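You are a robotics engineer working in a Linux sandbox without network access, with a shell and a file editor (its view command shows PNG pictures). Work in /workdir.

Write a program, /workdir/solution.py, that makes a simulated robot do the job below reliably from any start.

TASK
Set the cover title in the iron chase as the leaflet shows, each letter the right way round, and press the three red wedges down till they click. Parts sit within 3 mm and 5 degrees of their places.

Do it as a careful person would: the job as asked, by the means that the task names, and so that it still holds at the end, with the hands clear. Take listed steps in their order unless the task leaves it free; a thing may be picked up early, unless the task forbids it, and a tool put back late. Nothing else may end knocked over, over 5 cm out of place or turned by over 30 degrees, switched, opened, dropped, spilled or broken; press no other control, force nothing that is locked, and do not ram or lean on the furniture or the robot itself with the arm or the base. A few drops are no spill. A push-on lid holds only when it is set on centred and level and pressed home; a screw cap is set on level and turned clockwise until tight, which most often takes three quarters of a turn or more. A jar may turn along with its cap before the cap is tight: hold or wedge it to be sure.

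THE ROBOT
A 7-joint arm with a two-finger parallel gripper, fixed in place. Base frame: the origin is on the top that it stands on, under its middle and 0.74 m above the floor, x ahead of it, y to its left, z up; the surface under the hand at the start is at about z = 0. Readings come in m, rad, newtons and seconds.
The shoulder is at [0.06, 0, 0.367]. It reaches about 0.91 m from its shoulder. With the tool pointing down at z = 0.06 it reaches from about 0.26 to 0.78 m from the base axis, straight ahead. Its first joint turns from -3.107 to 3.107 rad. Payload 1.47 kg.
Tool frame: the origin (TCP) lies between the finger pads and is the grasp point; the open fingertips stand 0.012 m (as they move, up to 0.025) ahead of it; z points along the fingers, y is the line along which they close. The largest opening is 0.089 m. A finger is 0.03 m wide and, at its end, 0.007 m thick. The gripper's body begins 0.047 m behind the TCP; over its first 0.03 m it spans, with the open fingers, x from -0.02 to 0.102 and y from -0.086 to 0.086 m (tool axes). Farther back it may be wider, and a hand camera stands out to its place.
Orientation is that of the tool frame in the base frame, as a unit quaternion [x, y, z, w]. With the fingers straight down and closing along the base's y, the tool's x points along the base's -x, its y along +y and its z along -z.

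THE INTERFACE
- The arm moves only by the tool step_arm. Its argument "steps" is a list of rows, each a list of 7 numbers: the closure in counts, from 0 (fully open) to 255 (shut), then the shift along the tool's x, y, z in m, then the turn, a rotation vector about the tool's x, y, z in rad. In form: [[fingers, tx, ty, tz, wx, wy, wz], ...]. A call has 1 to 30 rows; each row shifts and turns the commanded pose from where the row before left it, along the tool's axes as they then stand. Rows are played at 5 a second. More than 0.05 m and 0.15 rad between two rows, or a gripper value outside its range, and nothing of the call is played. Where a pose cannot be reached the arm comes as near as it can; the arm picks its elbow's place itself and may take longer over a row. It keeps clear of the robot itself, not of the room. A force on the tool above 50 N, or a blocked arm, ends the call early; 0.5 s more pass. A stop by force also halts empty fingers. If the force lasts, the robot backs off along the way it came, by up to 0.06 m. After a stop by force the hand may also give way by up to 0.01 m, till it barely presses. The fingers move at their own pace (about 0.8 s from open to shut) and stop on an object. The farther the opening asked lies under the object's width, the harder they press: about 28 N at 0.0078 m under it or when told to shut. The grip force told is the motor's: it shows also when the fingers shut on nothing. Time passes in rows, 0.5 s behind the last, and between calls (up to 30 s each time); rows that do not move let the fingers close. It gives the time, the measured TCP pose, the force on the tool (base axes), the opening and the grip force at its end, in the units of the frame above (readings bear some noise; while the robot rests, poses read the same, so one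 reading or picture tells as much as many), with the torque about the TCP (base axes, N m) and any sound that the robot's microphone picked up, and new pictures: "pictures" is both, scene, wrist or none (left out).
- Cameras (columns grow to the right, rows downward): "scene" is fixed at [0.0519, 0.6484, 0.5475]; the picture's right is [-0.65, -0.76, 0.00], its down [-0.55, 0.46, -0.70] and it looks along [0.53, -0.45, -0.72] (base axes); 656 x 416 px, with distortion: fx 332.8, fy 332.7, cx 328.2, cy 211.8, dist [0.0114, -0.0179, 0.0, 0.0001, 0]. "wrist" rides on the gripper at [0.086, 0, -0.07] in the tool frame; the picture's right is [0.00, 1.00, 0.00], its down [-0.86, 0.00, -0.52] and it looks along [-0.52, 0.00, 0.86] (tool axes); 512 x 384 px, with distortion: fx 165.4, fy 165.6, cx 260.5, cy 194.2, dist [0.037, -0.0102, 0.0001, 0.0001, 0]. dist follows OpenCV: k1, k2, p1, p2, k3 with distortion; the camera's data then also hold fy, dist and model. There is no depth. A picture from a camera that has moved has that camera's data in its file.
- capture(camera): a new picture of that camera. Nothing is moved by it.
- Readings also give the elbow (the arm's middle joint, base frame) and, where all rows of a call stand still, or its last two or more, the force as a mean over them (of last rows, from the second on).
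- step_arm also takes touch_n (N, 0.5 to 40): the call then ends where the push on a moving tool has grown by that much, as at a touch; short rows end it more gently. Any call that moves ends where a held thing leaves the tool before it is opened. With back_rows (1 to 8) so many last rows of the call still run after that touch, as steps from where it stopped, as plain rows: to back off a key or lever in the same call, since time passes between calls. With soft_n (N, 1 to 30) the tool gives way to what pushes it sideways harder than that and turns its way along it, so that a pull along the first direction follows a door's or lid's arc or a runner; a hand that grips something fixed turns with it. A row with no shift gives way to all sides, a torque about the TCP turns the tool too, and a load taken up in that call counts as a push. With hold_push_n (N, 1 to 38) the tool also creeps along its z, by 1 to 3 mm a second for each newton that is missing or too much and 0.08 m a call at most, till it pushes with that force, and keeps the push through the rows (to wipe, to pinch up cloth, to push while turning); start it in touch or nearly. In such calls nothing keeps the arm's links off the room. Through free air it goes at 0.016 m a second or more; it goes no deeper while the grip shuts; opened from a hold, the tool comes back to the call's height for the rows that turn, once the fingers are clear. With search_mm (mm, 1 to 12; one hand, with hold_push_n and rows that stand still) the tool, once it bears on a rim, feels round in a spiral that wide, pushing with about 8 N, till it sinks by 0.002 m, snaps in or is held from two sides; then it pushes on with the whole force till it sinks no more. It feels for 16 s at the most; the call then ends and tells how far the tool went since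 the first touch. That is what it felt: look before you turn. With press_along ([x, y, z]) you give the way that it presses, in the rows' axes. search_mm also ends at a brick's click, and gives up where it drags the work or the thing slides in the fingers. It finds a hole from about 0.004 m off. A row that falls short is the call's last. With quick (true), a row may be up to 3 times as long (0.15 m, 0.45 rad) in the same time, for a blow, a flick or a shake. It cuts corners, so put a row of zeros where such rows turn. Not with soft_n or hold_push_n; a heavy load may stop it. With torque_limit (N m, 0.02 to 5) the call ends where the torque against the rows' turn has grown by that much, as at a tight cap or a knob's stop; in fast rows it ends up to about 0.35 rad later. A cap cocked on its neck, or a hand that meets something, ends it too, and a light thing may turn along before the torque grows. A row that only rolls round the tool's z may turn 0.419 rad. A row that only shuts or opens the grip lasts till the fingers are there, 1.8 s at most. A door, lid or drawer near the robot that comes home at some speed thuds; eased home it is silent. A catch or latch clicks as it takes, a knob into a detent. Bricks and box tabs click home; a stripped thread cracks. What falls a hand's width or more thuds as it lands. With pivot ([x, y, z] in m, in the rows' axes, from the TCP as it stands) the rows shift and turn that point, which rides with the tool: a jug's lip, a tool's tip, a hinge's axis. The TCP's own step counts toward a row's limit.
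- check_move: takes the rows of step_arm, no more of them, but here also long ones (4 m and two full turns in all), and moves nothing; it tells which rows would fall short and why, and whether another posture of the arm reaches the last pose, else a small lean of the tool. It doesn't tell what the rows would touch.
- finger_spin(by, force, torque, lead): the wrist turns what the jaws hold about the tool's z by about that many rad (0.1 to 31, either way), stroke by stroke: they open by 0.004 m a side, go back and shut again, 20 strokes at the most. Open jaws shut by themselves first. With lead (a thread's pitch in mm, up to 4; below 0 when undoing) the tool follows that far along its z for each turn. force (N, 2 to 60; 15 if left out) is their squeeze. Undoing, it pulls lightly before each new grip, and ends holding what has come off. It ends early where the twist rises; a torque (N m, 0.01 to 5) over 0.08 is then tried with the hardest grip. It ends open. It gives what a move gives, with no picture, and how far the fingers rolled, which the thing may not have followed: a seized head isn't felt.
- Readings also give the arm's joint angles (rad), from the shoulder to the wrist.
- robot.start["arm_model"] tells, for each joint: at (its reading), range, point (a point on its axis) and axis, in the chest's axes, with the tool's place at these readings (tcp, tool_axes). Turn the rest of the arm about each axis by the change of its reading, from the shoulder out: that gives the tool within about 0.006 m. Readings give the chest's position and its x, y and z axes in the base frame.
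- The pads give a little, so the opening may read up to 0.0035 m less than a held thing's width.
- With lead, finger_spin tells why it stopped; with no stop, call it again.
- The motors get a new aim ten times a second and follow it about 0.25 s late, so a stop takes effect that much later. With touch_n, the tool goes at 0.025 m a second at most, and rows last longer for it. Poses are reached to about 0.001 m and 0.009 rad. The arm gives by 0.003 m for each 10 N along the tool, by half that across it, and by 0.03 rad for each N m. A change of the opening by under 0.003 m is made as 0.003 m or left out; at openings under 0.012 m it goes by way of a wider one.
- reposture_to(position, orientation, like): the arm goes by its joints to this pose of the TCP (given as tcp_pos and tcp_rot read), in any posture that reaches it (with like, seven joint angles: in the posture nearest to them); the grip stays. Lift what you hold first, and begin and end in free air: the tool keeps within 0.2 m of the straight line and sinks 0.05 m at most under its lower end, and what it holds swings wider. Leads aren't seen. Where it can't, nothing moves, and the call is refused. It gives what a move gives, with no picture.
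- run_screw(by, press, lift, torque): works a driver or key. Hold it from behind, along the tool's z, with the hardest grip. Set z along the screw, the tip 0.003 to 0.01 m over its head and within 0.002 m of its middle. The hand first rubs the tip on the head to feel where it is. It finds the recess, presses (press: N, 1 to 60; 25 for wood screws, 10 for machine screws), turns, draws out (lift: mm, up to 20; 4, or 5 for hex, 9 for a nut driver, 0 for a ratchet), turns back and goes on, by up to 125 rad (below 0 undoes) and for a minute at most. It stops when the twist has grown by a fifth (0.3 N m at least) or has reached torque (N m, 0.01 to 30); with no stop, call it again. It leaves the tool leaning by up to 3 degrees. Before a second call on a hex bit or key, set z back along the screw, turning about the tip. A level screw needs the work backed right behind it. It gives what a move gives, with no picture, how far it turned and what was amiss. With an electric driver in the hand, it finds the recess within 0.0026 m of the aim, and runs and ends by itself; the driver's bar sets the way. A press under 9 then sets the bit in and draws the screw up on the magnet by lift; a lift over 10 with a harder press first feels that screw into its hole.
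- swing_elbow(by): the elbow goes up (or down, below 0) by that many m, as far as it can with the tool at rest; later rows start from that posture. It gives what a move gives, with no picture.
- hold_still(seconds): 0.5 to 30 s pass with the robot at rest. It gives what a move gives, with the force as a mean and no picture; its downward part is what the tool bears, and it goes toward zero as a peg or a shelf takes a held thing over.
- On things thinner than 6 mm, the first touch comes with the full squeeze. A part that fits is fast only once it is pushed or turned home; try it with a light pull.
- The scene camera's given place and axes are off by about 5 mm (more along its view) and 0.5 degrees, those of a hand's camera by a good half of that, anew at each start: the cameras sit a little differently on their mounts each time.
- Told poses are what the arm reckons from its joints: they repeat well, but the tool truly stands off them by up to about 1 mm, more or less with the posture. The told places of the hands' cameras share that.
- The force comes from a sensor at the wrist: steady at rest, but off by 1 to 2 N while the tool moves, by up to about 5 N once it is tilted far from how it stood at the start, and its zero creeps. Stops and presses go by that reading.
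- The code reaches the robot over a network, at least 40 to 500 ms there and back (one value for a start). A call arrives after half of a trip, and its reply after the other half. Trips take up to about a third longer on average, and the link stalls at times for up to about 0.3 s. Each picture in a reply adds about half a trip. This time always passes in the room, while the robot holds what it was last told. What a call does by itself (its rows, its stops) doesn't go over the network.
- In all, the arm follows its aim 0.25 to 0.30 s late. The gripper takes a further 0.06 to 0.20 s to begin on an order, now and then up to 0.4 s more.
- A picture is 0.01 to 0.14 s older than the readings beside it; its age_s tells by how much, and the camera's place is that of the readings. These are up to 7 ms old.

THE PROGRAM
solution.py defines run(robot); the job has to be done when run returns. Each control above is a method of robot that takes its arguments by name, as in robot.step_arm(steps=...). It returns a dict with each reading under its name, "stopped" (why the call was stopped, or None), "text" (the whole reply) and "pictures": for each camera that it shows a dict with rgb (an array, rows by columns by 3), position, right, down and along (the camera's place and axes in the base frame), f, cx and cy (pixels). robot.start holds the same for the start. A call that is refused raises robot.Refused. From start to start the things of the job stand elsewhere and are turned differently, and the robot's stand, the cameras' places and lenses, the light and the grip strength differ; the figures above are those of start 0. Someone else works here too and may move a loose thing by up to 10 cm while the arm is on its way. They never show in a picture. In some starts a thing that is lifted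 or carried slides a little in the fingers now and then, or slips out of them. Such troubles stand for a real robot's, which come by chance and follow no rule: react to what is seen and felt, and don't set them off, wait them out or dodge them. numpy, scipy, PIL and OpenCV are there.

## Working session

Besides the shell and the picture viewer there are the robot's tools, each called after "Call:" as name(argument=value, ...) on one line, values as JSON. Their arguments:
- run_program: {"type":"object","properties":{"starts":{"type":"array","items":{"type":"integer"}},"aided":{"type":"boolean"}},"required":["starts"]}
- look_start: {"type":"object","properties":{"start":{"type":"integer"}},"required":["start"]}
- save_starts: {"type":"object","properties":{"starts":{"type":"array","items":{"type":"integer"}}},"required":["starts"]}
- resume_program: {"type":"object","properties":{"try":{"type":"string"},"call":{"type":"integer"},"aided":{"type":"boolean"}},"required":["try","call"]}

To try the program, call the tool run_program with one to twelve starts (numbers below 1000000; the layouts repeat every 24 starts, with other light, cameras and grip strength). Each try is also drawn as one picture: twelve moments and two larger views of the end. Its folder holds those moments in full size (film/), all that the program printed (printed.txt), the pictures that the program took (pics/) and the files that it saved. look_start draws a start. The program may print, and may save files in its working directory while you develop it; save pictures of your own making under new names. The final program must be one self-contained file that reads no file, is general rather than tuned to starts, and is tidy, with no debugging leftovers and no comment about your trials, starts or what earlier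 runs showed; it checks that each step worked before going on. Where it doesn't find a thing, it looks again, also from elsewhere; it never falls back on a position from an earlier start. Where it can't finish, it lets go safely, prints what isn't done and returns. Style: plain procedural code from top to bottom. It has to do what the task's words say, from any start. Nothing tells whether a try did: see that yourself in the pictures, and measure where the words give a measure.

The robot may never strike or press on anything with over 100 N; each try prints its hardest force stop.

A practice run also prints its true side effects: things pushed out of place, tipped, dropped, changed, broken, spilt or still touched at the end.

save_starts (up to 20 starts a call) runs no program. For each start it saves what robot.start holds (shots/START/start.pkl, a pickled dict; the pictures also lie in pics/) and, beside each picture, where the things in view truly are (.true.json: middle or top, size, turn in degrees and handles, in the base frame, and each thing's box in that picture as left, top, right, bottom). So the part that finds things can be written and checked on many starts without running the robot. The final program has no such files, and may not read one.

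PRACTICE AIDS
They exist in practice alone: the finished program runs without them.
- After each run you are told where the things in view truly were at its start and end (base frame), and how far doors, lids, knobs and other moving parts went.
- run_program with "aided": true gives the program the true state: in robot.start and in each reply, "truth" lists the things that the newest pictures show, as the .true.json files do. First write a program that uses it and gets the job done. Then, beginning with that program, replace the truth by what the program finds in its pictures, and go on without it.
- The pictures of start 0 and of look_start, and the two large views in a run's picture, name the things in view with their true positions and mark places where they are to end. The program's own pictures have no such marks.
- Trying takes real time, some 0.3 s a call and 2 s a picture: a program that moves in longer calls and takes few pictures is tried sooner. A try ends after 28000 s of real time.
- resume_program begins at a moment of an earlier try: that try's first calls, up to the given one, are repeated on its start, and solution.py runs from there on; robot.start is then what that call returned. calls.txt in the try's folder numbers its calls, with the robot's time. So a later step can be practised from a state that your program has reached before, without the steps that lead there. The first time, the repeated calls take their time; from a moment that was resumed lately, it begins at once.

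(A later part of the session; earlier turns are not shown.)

```bash
cd /workdir && wc -l src/*.py && ls runs | tail -20
```

```text
    93 src/00_head.py
    82 src/10_geometry.py
   279 src/20_arm.py
   122 src/25_shapes.py
   205 src/30_sight.py
   330 src/35_find.py
   233 src/40_look.py
   348 src/45_grips.py
   248 src/50_hand.py
   151 src/60_run.py
  2091 total
031_start207
031_start208
031_start209
031_start212
031_start214
032_start212
033_start212
034_start212
035_start212
036_start212
037_start212
038_start212
039_start192
039_start193
039_start194
039_start196
039_start198
039_start199
039_start200
039_start201
```

```bash
cd /workdir && cat src/00_head.py src/10_geometry.py src/20_arm.py
```

```text
"""Set the cover title in the iron chase as the leaflet shows and lock it with the wedges."""
from functools import lru_cache
from itertools import product
from types import SimpleNamespace as Record

import cv2
import numpy as np
from scipy.linalg import block_diag
from scipy.sparse import csr_matrix
from scipy.spatial import ConvexHull
from scipy.spatial.transform import Rotation

MM = 0.001
UP = np.array([0.0, 0.0, 1.0])
FINGERS_DOWN = np.diag([1.0, -1.0, -1.0])

# The robot: first joint's axis, stand, gripper and hand camera.
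SHOULDER = np.array([0.06, 0.0])
STAND = (((0.0, 0.048, 0.083), (0.278, 0.346, 0.036)),
         ((0.0, 0.0, 0.033), (0.22, 0.22, 0.066)),
         ((0.06, 0.0, 0.25), (0.125, 0.125, 0.30)))
WIDE = 0.089
FINGER_WIDTH, FINGER_THICKNESS = 0.030, 0.007
TIP_BY_OPENING = ((0, 0.008, 0.019, 0.037, 0.054, 0.072, 0.089),
                  (0.0241, 0.0247, 0.0249, 0.0243, 0.0218, 0.0181, 0.0118))
CAMERA = np.array([0.086, 0.0, -0.07])
HAND_ROW = 305
WRIST_TURN = 2.6
CARRY_HEIGHT = 0.082

# The bench.
MAT = np.array([0.90, 0.329, 0.006])
LEAFLET = np.array([0.42, 0.30])
LEAFLET_SLOPE, LEAFLET_FOOT = np.radians(60), 0.18
WALLS = (((0.0, 0.56, 0.5), (2.0, 0.4, 1.2)), ((0.85, 0.0, 0.5), (0.4, 2.0, 1.2)))
CLUTTER = np.array([3.0, 3.0, 0.066])
CELL = 0.002

# The chase: its outside, the bed between its walls, and the ribs that guide the wedges.
CHASE = np.array([0.194, 0.147, 0.015])
BED = np.array([0.1637, 0.1171, 0.012])
LEFTWARDS, UPWARDS = np.array([-1.0, 0.0, 0.0]), np.array([0.0, 1.0, 0.0])
CHASE_LEVEL, CHASE_MATCH = 0.0135, 0.45
RIB = np.array([0.0044, 0.0095])
RIBS = ((-0.071, -0.0538), (-0.0338, -0.0538), (0.0006, -0.0538), (0.0375, -0.0538),
        (0.0772, -0.0182), (0.0772, 0.0364))

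# The parts, in mm. A letter block has its width and the outline of its mirrored face.
BARS = {"long bar": (128.6, 15, 18), "thin strip": (128.6, 8, 18), "side bar": (98, 16, 18)}
WEDGES = {"short wedge": (31.2, 18, 19.6), "long wedge": (49.2, 18, 19.6)}
WEDGE_SHOULDER, WEDGE_TAPER = 0.008, np.array([0.0027, 0.0031])
BLOCK_LENGTH, BLOCK_HEIGHT, RELIEF = 30, 23, 0.003
LETTERS = {
    "A": (23, "10,-12.5 2.4,12.5 -2.4,12.5 -10,-12.5 -5.6,-12.5 -3.6,-6.4 3.6,-6.4 5.6,-12.5|-2.4,-2.3 0,6 2.4,-2.3"),
    "B": (21, "9,-12.5 9,12.5 -2,12.5 -6,11 -8,6.5 -7,3 -4.5,0.6 -8,-2 -9,-6 -7,-10.7 -2,-12.5"
              "|5,2.2 -2,2.2 -4,5.3 -2,8.4 5,8.4|5,-8.4 -2.6,-8.4 -4.8,-5 -2.6,-1.9 5,-1.9"),
    "C": (22, "-9.4,-6 -6.5,-10.6 -3.3,-12.3 0,-12.8 4.3,-11.7 7.8,-8.3 9.7,-3.3 9.7,3.3 7.8,8.3 4.3,11.7 0,12.8 "
              "-3.3,12.3 -6.5,10.6 -9.2,6.5 -5.3,4.8 -2.8,7.7 0,8.7 3,7.5 5,4 5.6,0 5,-4 3,-7.5 0,-8.7 "
              "-2.8,-7.7 -5.5,-4.4"),
    "D": (21, "9.2,-12.5 9.2,12.5 0.5,12.5 -3.6,11.6 -6.9,8.6 -8.8,3.4 -8.8,-3.4 -6.9,-8.6 -3.6,-11.6 0.5,-12.5"
              "|5,-8.4 1,-8.4 -2.2,-7 -4.1,-3.8 -4.6,0 -4.1,3.8 -2.2,7 1,8.4 5,8.4"),
    "E": (20, "8.5,-12.5 8.5,12.5 -7.8,12.5 -7.8,8.4 4.3,8.4 4.3,2.2 -6.8,2.2 -6.8,-1.9 4.3,-1.9 4.3,-8.4 "
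              "-8.3,-8.4 -8.3,-12.5"),
    "G": (22, "-9.6,0.8 -9.6,-8 -4.8,-11.8 0,-12.8 4.3,-11.7 7.8,-8.3 9.7,-3.3 9.7,3.3 7.8,8.3 4.3,11.7 0,12.8 "
              "-3.3,12.3 -6.5,10.6 -8.8,6.8 -5,5 -2.8,7.7 0,8.7 3,7.5 5,4 5.6,0 5,-4 3,-7.5 0,-8.7 -3,-8.1 "
              "-5.6,-6 -5.6,-3.1 -0.8,-3.1 -0.8,0.8"),
    "I": (12, "2.1,-12.5 2.1,12.5 -2.1,12.5 -2.1,-12.5"),
    "N": (20, "-9,-12.5 -4.2,-12.5 4.9,5.5 4.9,-12.5 9,-12.5 9,12.5 4.2,12.5 -4.9,-5.5 -4.9,12.5 -9,12.5"),
    "P": (20, "8.6,-12.5 8.6,12.5 -2,12.5 -5.5,11.5 -7.8,9.2 -8.7,5 -7.8,0.6 -5.5,-2 -2,-3.2 4.4,-3.2 4.4,-12.5"
              "|4.4,0.9 -1.8,0.9 -3.8,2.2 -4.5,4.7 -3.8,7.2 -1.8,8.4 4.4,8.4"),
    "R": (22, "9.4,-12.5 9.4,12.5 -2,12.5 -5.5,11.5 -7.8,9.2 -8.6,5.5 -7.8,2 -4.2,-1.7 -9.3,-12.5 -4.6,-12.5 "
              "0.4,-3.2 5.2,-3.2 5.2,-12.5|5.2,0.9 -1.5,0.9 -3.5,2.2 -4.2,4.8 -3.5,7.2 -1.5,8.4 5.2,8.4"),
    "Y": (22, "2.1,-12.5 2.1,-2 9.3,12.5 4.6,12.5 0,2.6 -4.6,12.5 -9.3,12.5 -2.1,-2 -2.1,-12.5"),
    "*": (14, "0,8.7 -1.8,7.2 -2.3,4.9 -5.2,5.5 -6.7,4.2 -6.3,2.2 -4.5,0 -6.3,-2.2 -6.7,-4.2 -5.2,-5.5 -2.3,-4.9 "
              "-1.8,-7.2 0,-8.7 1.8,-7.2 2.3,-4.9 5.2,-5.5 6.7,-4.2 6.3,-2.2 4.5,0 6.3,2.2 6.7,4.2 5.2,5.5 "
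              "2.3,4.9 1.8,7.2"),
}
SAME_WHEN_TURNED = "IN*"
LEGIBLE = 0.65

# The leaflet's two lines as they stand in the chase, and all that lies on the bench.
LINES = ("NEDRAG", "*YRAID*")
SPARE = "BCP"
STOCK = [*"".join(LINES), *SPARE, *BARS, "long bar", *WEDGES, "short wedge"]

# Ranges of redness and of yellowness, as against the mat.
HUES = {"block": ((-0.2, 0.2), (-0.3, 0.5)), "long bar": ((0.05, 0.42), (-0.1, 0.6)),
        "thin strip": ((0.3, 1.2), (0.05, 1.0)), "side bar": ((-1.2, -0.25), (-0.5, 0.3)),
        "short wedge": ((0.45, 3.0), (-0.6, 0.1)), "long wedge": ((0.45, 3.0), (-0.6, 0.1))}


class Trouble(Exception):
    """A step did not work out."""


# ---------------------------------------------------------------- geometry

def turn(vector):
    return cv2.Rodrigues(np.asarray(vector, float))[0]


def turn_vector(matrix):
    return Rotation.from_matrix(matrix).as_rotvec()


def pose(position=(0, 0, 0), axes=np.eye(3)):
    frame = np.eye(4)
    frame[:3, :3], frame[:3, 3] = axes, position
    return frame


def flat(x, y, z, yaw=0.0):
    return pose((x, y, z), turn((0, 0, yaw)))


def inverse(frame):
    return pose(-frame[:3, :3].T @ frame[:3, 3], frame[:3, :3].T)


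def carry(frame, points):
    return np.asarray(points, float) @ frame[:3, :3].T + frame[:3, 3]


def shifted(frame, vector):
    return pose(frame[:3, 3] + vector, frame[:3, :3])


def wrap(angle):
    return (angle + np.pi) % (2 * np.pi) - np.pi


def yaw_of(vector):
    return np.arctan2(vector[1], vector[0])


def distance(a, b):
    return np.linalg.norm(a[:2, 3] - b[:2, 3])


def bearing(point):
    return yaw_of(point[:2] - SHOULDER)


def radius(point):
    return np.linalg.norm(point[:2] - SHOULDER)


def tool_axes(heading, lean=(0, 0, 0)):
    """Fingers down and the camera's side towards the heading, then leant over."""
    return turn(lean) @ turn((0, 0, heading)) @ FINGERS_DOWN


def swing(source, target):
    """The shortest turn, as a vector, that brings one direction onto another."""
    axis = np.cross(source, target)
    sine = np.linalg.norm(axis)
    return axis * np.arctan2(sine, np.dot(source, target)) / max(sine, 1e-9)


def heading_and_lean(frame):
    lean = swing(-UP, frame[:3, 2])
    return yaw_of(turn(-lean) @ frame[:3, 0]), lean


def lattice(low, high, spacing):
    """Points on the faces of a box."""
    ticks = [np.linspace(a, b, int(np.ceil(abs(b - a) / spacing)) + 1) for a, b in zip(low, high)]
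    points = np.stack(np.meshgrid(*ticks), -1).reshape(-1, 3)
    return points[(np.isclose(points, low) | np.isclose(points, high)).any(1)]


def gap_to_box(points, frame, size):
    """Signed distance of each point from a box."""
    over = np.abs(carry(inverse(frame), points)) - np.asarray(size) / 2
    return np.linalg.norm(np.maximum(over, 0), axis=-1) + np.minimum(over.max(-1), 0)


# ---------------------------------------------------------------- what the arm can reach

def tip_length(opening):
    return np.interp(opening, *TIP_BY_OPENING)


def forward(model, angles):
    """The tool's pose, the joints' axes and a point on each of them."""
    axes, points, frame = [], [], pose(model.chest)
    for axis, point, change in zip(model.axis, model.point, angles - model.at):
        axes.append(frame[:3, :3] @ axis)
        points.append(carry(frame, point))
        spin = turn(axis * change)
        frame = frame @ pose(point - spin @ point, spin)
    return frame @ model.tool, np.array(axes), np.array(points)


def posture(model, goal, bend=3.12, twist=WRIST_TURN):
    """Joint angles that reach the pose with the elbow up and no more bend in it or twist in the wrist, or None."""
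    position = goal[:3, 3]
    out = np.clip(radius(position - 0.25 * goal[:3, 2]), 0.2, 0.7)
    angles = np.array([bearing(position), 2.2 * out - 0.5, 0, 3.6 - 3.3 * out, 0, 0.7,
                       wrap(bearing(position) - heading_and_lean(goal)[0])])
    ease = np.array([1, 1, 0.15, 1, 1, 1, 1])
    for _ in range(25):
        frame, axes, points = forward(model, angles)
        error = np.r_[position - frame[:3, 3], 0.3 * turn_vector(goal[:3, :3] @ frame[:3, :3].T)]
        if np.linalg.norm(error) < 0.5 * MM:
            roomy = 0.62 < angles[3] < bend and max(abs(angles[4]) + 0.6, abs(angles[6])) < twist and angles[5] > -0.5
            return angles if roomy else None
        jacobian = np.r_[np.cross(axes, frame[:3, 3] - points).T, 0.3 * axes.T] * ease
        step = ease * (jacobian.T @ np.linalg.solve(jacobian @ jacobian.T + 1e-4 * np.eye(6), error))
        angles = np.clip(angles + step / max(1, np.abs(step).max() / 0.4), *model.limits)
    return None


def finger_boxes(opening):
    """One finger from its tip to its root, as boxes in the tool's frame."""
    tip, inner, side = tip_length(opening), opening / 2, FINGER_WIDTH / 2
    return (((-side, inner, tip - 0.026), (side, inner + FINGER_THICKNESS, tip)),
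            ((-0.009, inner, tip - 0.026), (0.009, inner + 0.013, tip - 0.0075)),
            ((-side, inner, tip - 0.05), (side, inner + 0.02, tip - 0.03)),
            ((-side, min(inner, 0.025), tip - 0.10), (side, inner + 0.042, tip - 0.055)))


@lru_cache(None)
def hand_points(opening):
    """Points on the fingertips and on the rest of the hand, in the tool's frame."""
    pieces = [lattice(*box, spacing) for box, spacing in zip(finger_boxes(opening), (0.004, 0.005, 0.01, 0.015))]
    finger, links = np.concatenate(pieces[:2]), np.concatenate(pieces[2:])
    body = np.r_[lattice((-0.022, -0.055, -0.085), (0.022, 0.055, -0.042), 0.015),
                 lattice((-0.038, -0.045, -0.15), (0.06, 0.045, -0.085), 0.025),
                 lattice((-0.042, -0.042, -0.28), (0.042, 0.042, -0.15), 0.03),
                 lattice((0.06, -0.025, -0.11), (0.103, 0.025, -0.047), 0.012)]
    mirror = [1, -1, 1]
    return np.r_[finger, finger * mirror], np.r_[links, links * mirror, body]


def fixtures(job):
    """The robot's stand, the leaflet and the walls, as boxes."""
    sheet = job.leaflet @ pose(axes=turn((LEAFLET_SLOPE, 0, 0))) @ pose((0, LEAFLET[1] / 2, -0.03))
    return [(pose(middle), np.array(size)) for middle, size in STAND] + [(sheet, np.r_[LEAFLET, 0.06])] \
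        + [(job.mat @ pose(middle), np.array(size)) for middle, size in WALLS]


def obstacles(job, left_out=None):
    """The mat, the chase and the parts that lie about, as boxes."""
    boxes = [(job.mat, MAT * (1, 1, 2))]
    if job.chase is not None:
        boxes += chase_walls(job) + [(shifted(job.chase, -BED[2] / 2 * UP), CHASE - BED[2] * UP)]
    return boxes + [box_of(thing) for thing in job.things if thing is not left_out and thing is not job.held]


def room_round(points, margins, boxes):
    """The least distance of the points from the boxes, less their margins."""
    room = 0.02
    for frame, size in boxes:
        near = (np.abs(points - frame[:3, 3]) < np.abs(frame[:3, :3]) @ size / 2 + 0.025).all(1)
        if near.any():
            room = min(room, (gap_to_box(points[near], frame, size) - margins[near]).min())
    return room


def clearance(job, tool, opening, boxes=(), load=()):
    """Room round the hand and its load: the hand's body needs more of it than the fingertips."""
    fingers, body = hand_points(round(opening, 3))
    points = carry(tool, np.r_[np.reshape(load, (-1, 3)), fingers, body])
    margins = np.r_[np.zeros(len(points) - len(body)), np.full(len(body), 0.004)]
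    return min((points[:, 2] - margins).min(), room_round(points, margins, boxes),
               room_round(points, margins + 0.002, fixtures(job)))


def load_of(job):
    """Points on the part in the hand, in the tool's frame."""
    if job.held is None:
        return ()
    return carry(inverse(job.hold), lattice(-size_of(job.held.kind) / 2, size_of(job.held.kind) / 2, 0.005))


# ---------------------------------------------------------------- moving

def tool_pose(reply):
    return pose(reply["tcp_pos"], Rotation.from_quat(reply["tcp_rot"]).as_matrix())


def between(start, goal, step):
    """Poses on the straight way from start to goal."""
    shift, spin = goal[:3, 3] - start[:3, 3], turn_vector(goal[:3, :3] @ start[:3, :3].T)
    count = int(max(1, np.ceil(np.linalg.norm(shift) / step), np.ceil(np.linalg.norm(spin) / 0.1)))
    return [pose(start[:3, 3] + shift * t, turn(spin * t) @ start[:3, :3]) for t in np.arange(1, count + 1) / count]


def leg(goal, opening=None, step=0.045, rest=1):
    """A straight move, its longest row and the still rows behind it."""
    return Record(goal=goal, opening=opening, step=step, rest=rest)


def rows_for(job, legs):
    rows, poses, frame, opening = [], [], job.aim, job.opening
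    for piece in legs:
        opening = opening if piece.opening is None else piece.opening
        for following in between(frame, piece.goal, piece.step) + [piece.goal] * piece.rest:
            change = inverse(frame) @ following
            closure = np.clip(255 * (1 - opening / WIDE), 0, 255)
            rows.append([float(v) for v in (closure, *change[:3, 3], *turn_vector(change[:3, :3]))])
            poses.append((following, opening))
            frame = following
    return rows, poses


def take_reply(job, reply, aim):
    """Note a reply, and keep the commanded pose in step with the measured one."""
    job.reply, job.tool = reply, tool_pose(reply)
    job.clicks += "snap" in str(reply.get("heard")) or "click" in str(reply.get("heard"))
    if job.held is not None:
        job.held.frame = job.tool @ inverse(job.hold)
    error = job.tool[:3, 3] - aim[:3, 3]
    twist = turn_vector(job.tool[:3, :3] @ aim[:3, :3].T)
    if np.linalg.norm(reply["contact_force"]) > 4:
        job.aim = aim
    else:
        share = 1.0 if np.linalg.norm(error) > 1.5 * MM else 0.4
        lag = 1.0 if np.linalg.norm(twist) > 0.015 else 0.4
        job.aim = pose(aim[:3, 3] + share * error, turn(lag * twist) @ aim[:3, :3])


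def move(job, legs, picture=False, touch=None, bear=None):
    """Play the legs. With touch, stop at that force and tell whether it came to that; with bear, press down with it."""
    rows, poses = rows_for(job, legs)
    guard = {} if touch is None else {"touch_n": touch}
    if bear is not None:
        guard.update(hold_push_n=bear, press_along=(-job.aim[2, :3]).tolist())
    for begin in range(0, len(rows), 30):
        end = min(begin + 30, len(rows))
        wanted = "wrist" if picture and end == len(rows) else "none"
        reply = job.robot.step_arm(steps=rows[begin:end], pictures=wanted, **guard)
        aim, job.opening = poses[end - 1]
        short = "out of reach" in reply["text"]
        take_reply(job, reply, tool_pose(reply) if reply["stopped"] or short or bear else aim)
        if touch is not None and "force" in (reply["stopped"] or ""):
            return True
        if reply["stopped"] or short:
            raise Trouble(reply["stopped"] or "a pose is out of reach")
    return False


def set_fingers(job, opening, picture=False):
    row = [float(np.clip(255 * (1 - opening / WIDE), 0, 255)), 0, 0, 0, 0, 0, 0]
    reply = job.robot.step_arm(steps=[row] * (1 + (opening != job.opening)), pictures="wrist" if picture else "none")
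    job.opening = opening
    take_reply(job, reply, job.aim)


def roomier(job, frame, draw, lift):
    """The pose, lifted and drawn away from the robot's stand and the walls."""
    inward = carry(job.mat, [np.clip(carry(inverse(job.mat), frame[:3, 3])[0], -0.3, 0.3), 0, 0])
    inward[:2] += (inward[:2] - SHOULDER) * max(0, 0.33 / radius(inward) - 1)
    way = (inward - frame[:3, 3]) * [1, 1, 0]
    return shifted(frame, way * min(1, draw / max(np.linalg.norm(way), MM)) + lift * UP)


def arc(start, goal):
    """Poses round the robot from start to goal; the wrist goes the way that its joint allows."""
    ends = [np.r_[bearing(frame[:3, 3]), radius(frame[:3, 3]), frame[2, 3], lean,
                  np.clip(wrap(bearing(frame[:3, 3]) - heading), -WRIST_TURN, WRIST_TURN)]
            for frame in (start, goal) for heading, lean in [heading_and_lean(frame)]]
    return [pose((*(SHOULDER + out * np.array([np.cos(angle), np.sin(angle)])), z), tool_axes(angle - wrist, lean))
            for angle, out, z, *lean, wrist in np.linspace(*ends, 5)]


def sweep_of(model, start, end):
    """The tool's poses as the joints go evenly from one posture to another."""
    count = int(np.linalg.norm((end - start) * (20, 20, 20, 16, 10, 10, 6))) + 3
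    return [forward(model, angles)[0] for angles in np.linspace(start, end, count)]


def route(job, goal):
    """Stops, with their joint angles, by which the hand gets to the goal through free air; None if there are none."""
    boxes, load, opening = obstacles(job) + [(pose(), CLUTTER)], load_of(job), job.reply["opening"]
    least = min(0.008, *(clearance(job, frame, opening, boxes, load) - 2 * MM for frame in (job.aim, goal)))

    def is_free(start, end):
        path = sweep_of(job.model, start, end)
        points = np.array([frame[:3, 3] for frame in path])
        return np.linalg.norm(points - np.linspace(points[0], points[-1], len(path)), axis=1).max() < 0.16 \
            and points[:, 2].min() > points[[0, -1], 2].min() - 0.035 \
            and all(clearance(job, frame, opening, boxes, load) > least for frame in path[1:-1])

    for draw, lift in ((0, 0.03), (0.06, 0.05), (0.06, 0), (0, 0.10), (0.12, 0.10), (0.06, 0.16)):
        frames = arc(*(roomier(job, frame, draw, lift) for frame in (job.aim, goal))) + [goal]
        ahead = [(frame, posture(job.model, frame, 3.15, 3.0)) for frame in frames]
        if ahead[-1][1] is None:
            raise Trouble("a pose is out of reach")
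        ahead, stops = [stop for stop in ahead if stop[1] is not None], [(job.aim, np.array(job.reply["joint angles"]))]
        while ahead:
            index = next((i for i in range(len(ahead))[::-1] if is_free(stops[-1][1], ahead[i][1])), None)
            if index is None:
                break
            stops.append(ahead[index])
            ahead = ahead[index + 1:]
        if not ahead:
            return stops[1:]
    return None


def travel(job, goal, opening=None, picture=False):
    """Go to a pose above the things on the bench. The arm goes by its joints, and so keeps its elbow up."""
    opening = job.opening if opening is None else opening
    if opening < job.opening:
        set_fingers(job, opening)
    stops = route(job, goal)
    for _ in range(3):
        if stops is None:
            move(job, [leg(roomier(job, job.aim, 0.04, 0.05), step=0.015)])
            stops = route(job, goal)
    if stops is None:
        raise Trouble("there is no free way for the hand")
    for frame, angles in stops:
        try:
            reply = job.robot.reposture_to(position=frame[:3, 3].tolist(), like=angles.tolist(),
                                           orientation=Rotation.from_matrix(frame[:3, :3]).as_quat().tolist())
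        except job.robot.Refused:
            path = sweep_of(job.model, np.array(job.reply["joint angles"]), angles)
            move(job, [leg(passing, step=0.02, rest=0) for passing in path[1:-1]] + [leg(frame, step=0.02)])
            continue
        take_reply(job, reply, tool_pose(reply) if reply["stopped"] else frame)
        if reply["stopped"]:
            raise Trouble(reply["stopped"])
    if picture or opening != job.opening:
        set_fingers(job, opening, picture)


def rise(job):
    """Straight up to where the hand and its load are over all things."""
    points = np.r_[np.reshape(load_of(job), (-1, 3)), hand_points(round(job.reply["opening"], 3))[0]]
    lack = 0.05 - carry(job.aim, points)[:, 2].min()
    if lack > MM:
        move(job, [leg(shifted(job.aim, lack * UP), step=0.008)])


def viewpoint(job, target, height, ahead, heading=None, firm=0.02):
    """A free pose whose camera is that high, with the target that far ahead of the fingers."""
    if heading is None:
        heading = heading_and_lean(job.aim)[0]
    outward = np.r_[(target[:2] - SHOULDER) / radius(target), 0]
    options = product(np.linspace(-np.pi, np.pi, 17)[1:], (0, 0.25, -0.25, -0.5), (0, -0.03, 0.03, -0.06, -0.1),
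                      (0, 0.04, 0.08))
    for swerve, lean, slide, extra in sorted(options, key=lambda o: firm * abs(o[0]) + 0.15 * abs(o[1])
                                            + abs(o[2]) + 1.1 * o[3]):
        axes = tool_axes(heading + swerve, lean * np.cross(outward, UP))
        depth = (height + extra - target[2] + (axes @ ((ahead + slide, 0, 0) - CAMERA))[2]) / -axes[2, 2]
        tool = pose(target - axes @ (ahead + slide, 0, depth), axes)
        lowest = carry(tool, np.concatenate(hand_points(WIDE)))[:, 2].min()
        if ahead + slide < 0.115 and lowest > 0.045 and clearance(job, tool, WIDE, obstacles(job)) > 0.01 \
                and posture(job.model, tool, bend=2.9) is not None:
            return tool
    raise Trouble("no place to look from")
```

```bash
cd /workdir && cat src/25_shapes.py src/30_sight.py
```

```text
# ---------------------------------------------------------------- shapes

def stretch(start, end, faces, spacing, inked=False):
    """Points along an edge, each with the edge's direction and the normals of the faces beside it."""
    start, end = np.asarray(start, float), np.asarray(end, float)
    length = np.linalg.norm(end - start)
    count = int(max(1, round(length / spacing)))
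    return [(start + (end - start) * (i + 0.5) / count, (end - start) / length, faces, inked) for i in range(count)]


def solid_edges(corners, spacing):
    hull = ConvexHull(corners)
    edges = []
    for facet, others in enumerate(hull.neighbors):
        for other in others[others > facet]:
            faces = hull.equations[[facet, other], :3]
            if faces[0] @ faces[1] < 0.9:
                ends = hull.points[np.intersect1d(hull.simplices[facet], hull.simplices[other])]
                edges += stretch(*ends, faces, spacing)
    return edges


def corners_of(size):
    return lattice(-np.asarray(size) / 2, np.asarray(size) / 2, 1)


def form_from(edges):
    points, along, faces, inked = map(np.array, zip(*edges))
    return Record(points=points, along=along, faces=faces.transpose(1, 0, 2), inked=inked)


def sides_of(polygon):
    return zip(polygon, np.roll(polygon, -1, axis=0))


def size_of(kind):
    if kind in LETTERS:
        return MM * np.array([LETTERS[kind][0], BLOCK_LENGTH, BLOCK_HEIGHT])
    if kind in BARS or kind in WEDGES:
        return MM * np.array({**BARS, **WEDGES}[kind])
    return {"chase": CHASE, "mat": MAT, "leaflet": np.r_[LEAFLET, 0.002]}[kind]


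def glyph_of(kind):
    return [MM * np.array([point.split(",") for point in outline.split()], float)
            for outline in LETTERS[kind][1].split("|")]


@lru_cache(None)
def hull_of(kind):
    """A thing's corners; a wedge narrows towards its foot."""
    corners = corners_of(size_of(kind))
    if kind not in WEDGES:
        return corners
    top, foot = corners[corners[:, 2] > 0], corners[corners[:, 2] < 0]
    return np.r_[top, top - WEDGE_SHOULDER * UP, foot - np.sign(foot) * (*WEDGE_TAPER, 0)]


@lru_cache(None)
def form_of(kind, spacing):
    """The edges that a thing of this kind shows."""
    size = size_of(kind)
    corners, edges = hull_of(kind).copy(), []
    top = corners[:, 2] > 0
    if kind in LETTERS:
        corners[top, 2] -= RELIEF
        for start, end in (side for outline in glyph_of(kind) for side in sides_of(outline)):
            outward = np.cross(np.r_[end - start, 0], UP) / np.linalg.norm(end - start)
            for height, wall in ((size[2] / 2, -outward), (size[2] / 2 - RELIEF, outward)):
                edges += stretch((*start, height), (*end, height), (UP, wall), 0.8 * spacing, inked=True)
    elif kind == "chase":
        for start, end in sides_of(np.array([(-1, -1), (1, -1), (1, 1), (-1, 1)]) * BED[:2] / 2):
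            inward = np.r_[-(start + end) / np.linalg.norm(start + end), 0]
            for height, face in ((size[2] / 2, UP), (size[2] / 2 - BED[2], inward)):
                edges += stretch((*start, height), (*end, height), (face, face), spacing)
    elif kind in ("mat", "leaflet"):
        for start, end in sides_of(corners[top][[0, 1, 3, 2]]):
            edges += stretch(start, end, (UP, UP), spacing)
        return form_from(edges)
    return form_from(edges + solid_edges(corners, spacing))


def likenesses(kind):
    """The turns after which a part looks and fits as before."""
    turns = [np.eye(3)]
    if kind not in LETTERS or kind in SAME_WHEN_TURNED:
        turns.append(np.diag([-1.0, -1.0, 1.0]))
    if kind in BARS:
        turns += [np.diag([1.0, -1.0, -1.0]), np.diag([-1.0, 1.0, -1.0])]
    return turns


def ways_to_lie(kind):
    """The turns that lay an upright part on its other faces, the likeliest first."""
    end = side = np.pi / 2
    if kind in WEDGES:
        end, side = np.arctan2(size_of(kind)[2] - WEDGE_SHOULDER, WEDGE_TAPER)
    turns = [(side, 0, 0), (0, end, 0)]
    if kind not in BARS:
        turns += [(np.pi, 0, 0)]
    if len(likenesses(kind)) == 1:
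        turns += [(-side, 0, 0), (0, -end, 0)]
    return [turn(vector) for vector in turns]


@lru_cache(None)
def ups_of(kind):
    """The directions in a part that point up when it rests on one of its faces."""
    ups = [(axes @ same)[2] for axes in [np.eye(3)] + ways_to_lie(kind) for same in likenesses(kind)]
    return np.unique(np.round(ups, 9) + 0.0, axis=0)


def up_of(kind, axes):
    """The one of those directions that points most nearly up."""
    return max(ups_of(kind), key=lambda up: axes[2] @ up)


def height_of(kind, axes):
    """How far the middle of a part lies above its lowest corner."""
    return -(hull_of(kind) @ axes[2]).min()


# ---------------------------------------------------------------- pictures

def blurred(image, sigma):
    if np.iscomplexobj(image):
        return blurred(image.real, sigma) + 1j * blurred(image.imag, sigma)
    return cv2.GaussianBlur(image, (0, 0), sigma)


def slope(image):
    """The gradient, as a complex number for each pixel."""
    return (cv2.Scharr(image, -1, 1, 0) + 1j * cv2.Scharr(image, -1, 0, 1)) / 32


def view_of(job, reply, camera="wrist"):
    """A picture without distortion, with its edges and with the hand masked out."""
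    picture = reply["pictures"][camera]
    lens = np.array([[picture["f"], 0, picture["cx"]], [0, picture["fy"], picture["cy"]], [0, 0, 1.0]])
    height, width = picture["rgb"].shape[:2]
    maps = cv2.initUndistortRectifyMap(lens, np.array(picture["dist"]), None, lens, (width, height), cv2.CV_32FC1)
    rgb = cv2.remap(np.float32(picture["rgb"]), *maps, cv2.INTER_CUBIC, borderMode=cv2.BORDER_REPLICATE)
    rgb = blurred(np.maximum(rgb, 0), 0.6)
    axes = np.array([picture["right"], picture["down"], picture["along"]]).T
    view = Record(lens=lens, told=pose(picture["position"], Rotation.from_matrix(axes).as_matrix()),
                  mount=job.mount if camera == "wrist" else np.eye(4))
    free = np.uint8((maps[0] > 2) & (maps[0] < width - 3) & (maps[1] > 2) & (maps[1] < height - 3))
    if camera == "wrist":
        free[HAND_ROW:] = 0
        for low, high in finger_boxes(reply["opening"]):
            for side in (1, -1):
                corners = pixels(view, carry(tool_pose(reply), lattice(low, high, 1) * [1, side, 1]))
                hull = cv2.convexHull(np.int32(np.c_[corners.real, corners.imag]))
                cv2.fillConvexPoly(free, hull, 0)
    view.free = np.float32(cv2.erode(free, np.ones((7, 7))))
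    red, green, blue = cv2.split(rgb)
    light = (red + green + blue) / 3
    floor = 0.7 + 0.02 * blurred(cv2.dilate(light, np.ones((7, 7))), 2)
    edges = sum(slope(tone) ** 2 for tone in (light, 1.4 * (red - green), 1.2 * (green - blue)))
    view.edges = np.complex64(edges / (np.abs(edges) + np.sqrt(np.abs(edges)) * floor + floor ** 2))
    view.wood = (red + green) / 2 - blue + 0.25 * light
    ink = slope(view.wood)
    view.ink = np.complex64(ink / (np.abs(ink) + 1.5 * floor))
    view.soft = Record(edges=blurred(view.edges, 1.1), ink=blurred(view.ink, 1.1))
    view.chroma = -np.diff(np.log(blurred(rgb, 0.8) + 5))
    return view


def eye_of(view):
    return view.told @ view.mount


def pixels(view, points):
    """Where points show, as column + 1j * row."""
    rays = carry(inverse(eye_of(view)), points) @ view.lens.T
    return np.complex64((rays[..., 0] + 1j * rays[..., 1]) / np.maximum(rays[..., 2], 1e-3))


def sample(image, places):
    """The image's values at those places; zero outside it."""
    if np.iscomplexobj(image):
        return sample(image.view(np.float32).reshape(*image.shape, 2), places).view(np.complex64)[..., 0]
    rows = np.complex64(places).reshape(-1, places.shape[-1], 1).view(np.float32)
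    values = cv2.remap(image, rows, None, cv2.INTER_LINEAR)
    return values.reshape(places.shape + image.shape[2:])


def hidden(points, eye, boxes):
    """Which points lie behind one of the boxes."""
    behind = np.zeros(len(points), bool)
    for frame, size in boxes:
        start = carry(inverse(frame), points)
        way = carry(inverse(frame), eye) - start + 1e-9
        half = np.asarray(size) / 2 - 0.5 * MM
        near, far = np.sort([(-half - start) / way, (half - start) / way], axis=0)
        behind |= (far.min(1) > np.maximum(near.max(1), 0)) & (near.max(1) < 1)
    return behind


def trace(view, form, frames):
    """The form's edge points: where they are, where they show, their normals there and how well they show."""
    axes, middle = frames[..., :3, :3], frames[..., None, :3, 3]
    points = form.points @ axes.swapaxes(-1, -2) + middle
    places = pixels(view, points)
    tangents = pixels(view, points + MM * form.along @ axes.swapaxes(-1, -2)) - places
    normals = np.complex64(1j * tangents / (np.abs(tangents) + 1e-9))
    sight = (eye_of(view)[:3, 3] - points) @ axes
    first, second = ((faces * sight).sum(-1) / np.linalg.norm(sight, axis=-1) for faces in form.faces)
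    shown = np.where(form.inked, (first > 0.25) & (second > 0), np.maximum(first, second) > 0.05)
    return points, places, normals, shown * np.minimum(np.abs(tangents), 1.5) * sample(view.free, places)


def response(view, inked, places, normals):
    """How much of an edge with those normals the picture has at the places, from -1 to 1."""
    normals = normals.conj()[:, None]
    return np.where(inked[:, None], sample(view.ink, places) * normals, sample(view.edges, places) * normals ** 2).real


def fit(views, form, frame, prior, boxes=(), spreads=(2.0, 1.2, 0.7, 0.5), mount=None):
    """Move the frame till the form's edges lie on the pictures' edges.

    prior(frame) gives the change that would suit what is known beforehand, and its weights.
    With a mount, the camera's place on the hand is corrected as well."""
    offsets = np.linspace(-3, 3, 25)
    for spread in spreads:
        slopes, profiles, weights = [], [], []
        for view in views:
            points, places, normals, shown = trace(view, form, frame)
            eye = eye_of(view)
            shown = shown * ~hidden(points, eye[:3, 3], boxes)
            keep = shown > 0.05
            if not keep.any():
                continue
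            points, places, normals = points[keep], places[keep], normals[keep]
            drift = ((pixels(view, points + MM * np.eye(3)[:, None]) - places) * normals.conj()).real.T / MM
            width = np.maximum(spread * MM * np.linalg.norm(drift, axis=1), 0.8)
            on_mount = -np.c_[drift @ eye[:3, :3], np.cross(points - eye[:3, 3], drift) @ eye[:3, :3]]
            slopes.append(np.c_[drift, np.cross(points - frame[:3, 3], drift), on_mount] / width[:, None])
            across = places[:, None] + (normals * width)[:, None] * offsets
            profiles.append(np.maximum(response(view, form.inked[keep], across, normals), 0) ** 3)
            weights.append(np.minimum(shown[keep], 1))
        if not slopes:
            break
        count = 6 if mount is None else 12
        slopes, profiles, weights = np.concatenate(slopes)[:, :count], np.concatenate(profiles), np.concatenate(weights)
        wish, firmness = prior(frame)
        if mount is not None:
            wish = np.r_[wish, -mount[:3, 3], -turn_vector(mount[:3, :3])]
            firmness = block_diag(firmness, np.diag(np.repeat([0.003, 0.006], 3) ** -2.0))
        change = np.zeros(count)
        for _ in range(5):
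            chance = profiles * np.exp(-0.5 * (offsets - (slopes @ change)[:, None]) ** 2)
            total = chance.sum(1) + 1e-9
            weighted = slopes.T * weights * total / (total + 0.3)
            pull = weighted @ (chance @ offsets / total) + firmness @ wish
            change = np.linalg.solve(weighted @ slopes + firmness, pull)
        frame = pose(frame[:3, 3] + change[:3], turn(change[3:6]) @ frame[:3, :3])
        if mount is not None:
            mount[:] = mount @ pose(change[6:9], turn(change[9:]))
    return frame


def scores_of(view, form, frames, shifts):
    """How well the form matches the picture in each of the frames, moved by each of the shifts."""
    points, _, normals, shown = trace(view, form, frames)
    which, index = np.nonzero(shown > 0.05)
    if not len(which):
        return 0
    to_rays = view.lens @ eye_of(view)[:3, :3].T
    rays = np.float32(to_rays @ (points[which, index] - eye_of(view)[:3, 3]).T)[..., None] \
        + np.float32(to_rays @ shifts.T)[:, None]
    places = (rays[0] + 1j * rays[1]) / np.maximum(rays[2], 1e-3)
    match = response(view.soft, form.inked[index], places, normals[which, index]) - 0.2
    return csr_matrix((shown[which, index], (which, np.arange(len(which)))), (len(frames), len(which))) @ match


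def search(views, form, frames, reach, step):
    """Slide each frame over the bench; give the frames where they match best, best first, and their scores."""
    ticks = np.arange(-round(reach / step), round(reach / step) + 1) * step
    shifts = np.array(list(product(ticks, ticks, [0])))
    scores = np.zeros((len(frames), len(shifts)))
    batch = 1 + 400_000 // (len(form.points) * (len(shifts) + 30))
    for view, first in product(views, range(0, len(frames), batch)):
        scores[first:first + batch] += scores_of(view, form, frames[first:first + batch], shifts)
    order = np.argsort(-scores.max(1))
    return [(scores[i].max(), shifted(frames[i], shifts[scores[i].argmax()])) for i in order]


def support(views, form, frame, boxes=()):
    """How well the pictures bear out the form's edges: the mean match, and how much of them shows."""
    total = seen = 1e-6
    for view in views:
        points, places, normals, shown = trace(view, form, frame)
        shown = shown * ~hidden(points, eye_of(view)[:3, 3], boxes)
        across = places[:, None] + normals[:, None] * np.float32([-0.5, 0, 0.5])
        total += shown @ response(view, form.inked, across, normals).max(1)
        seen += shown.sum()
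    return total / seen, seen


@lru_cache(None)
def face_of(kind):
    """Points on a block's face, and how much bare wood there is at each."""
    size = size_of(kind)
    ticks = [np.arange(-half + 0.75 * MM, half - 0.5 * MM, 0.5 * MM) for half in size[:2] / 2]
    grid = np.stack(np.meshgrid(*ticks), -1)
    wood = np.ones(grid.shape[:2], np.float32)
    cv2.fillPoly(wood, [np.int32((outline - grid[0, 0]) / (0.5 * MM) * 8) for outline in glyph_of(kind)], 0, shift=3)
    points = np.dstack([grid, np.full(wood.shape, size[2] / 2 - RELIEF / 3)])
    return points[::2, ::2].reshape(-1, 3), blurred(wood, 1.2)[::2, ::2].ravel()


def legibility(views, kind, frame):
    """How well the block's face reads as that letter, and the odds for it: even, if no view shows the face."""
    points, wood = face_of(kind)
    total, weight, doubt = 0.0, 0.0, 0.02
    for view in views:
        sight = eye_of(view)[:3, 3] - frame[:3, 3]
        facing = sight @ frame[:3, 2] / np.linalg.norm(sight)
        places = pixels(view, carry(frame, points))
        if facing > 0.35 and sample(view.free, places).mean() > 0.9:
            share = facing ** 4 * (0.12 / np.linalg.norm(sight)) ** 2
            total += share * cv2.matchTemplate(sample(view.wood, places), wood, cv2.TM_CCOEFF_NORMED).item()
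            weight += share
    return total / (weight + doubt), max(0.5, (total / 0.55 + doubt) / (weight + doubt))
```

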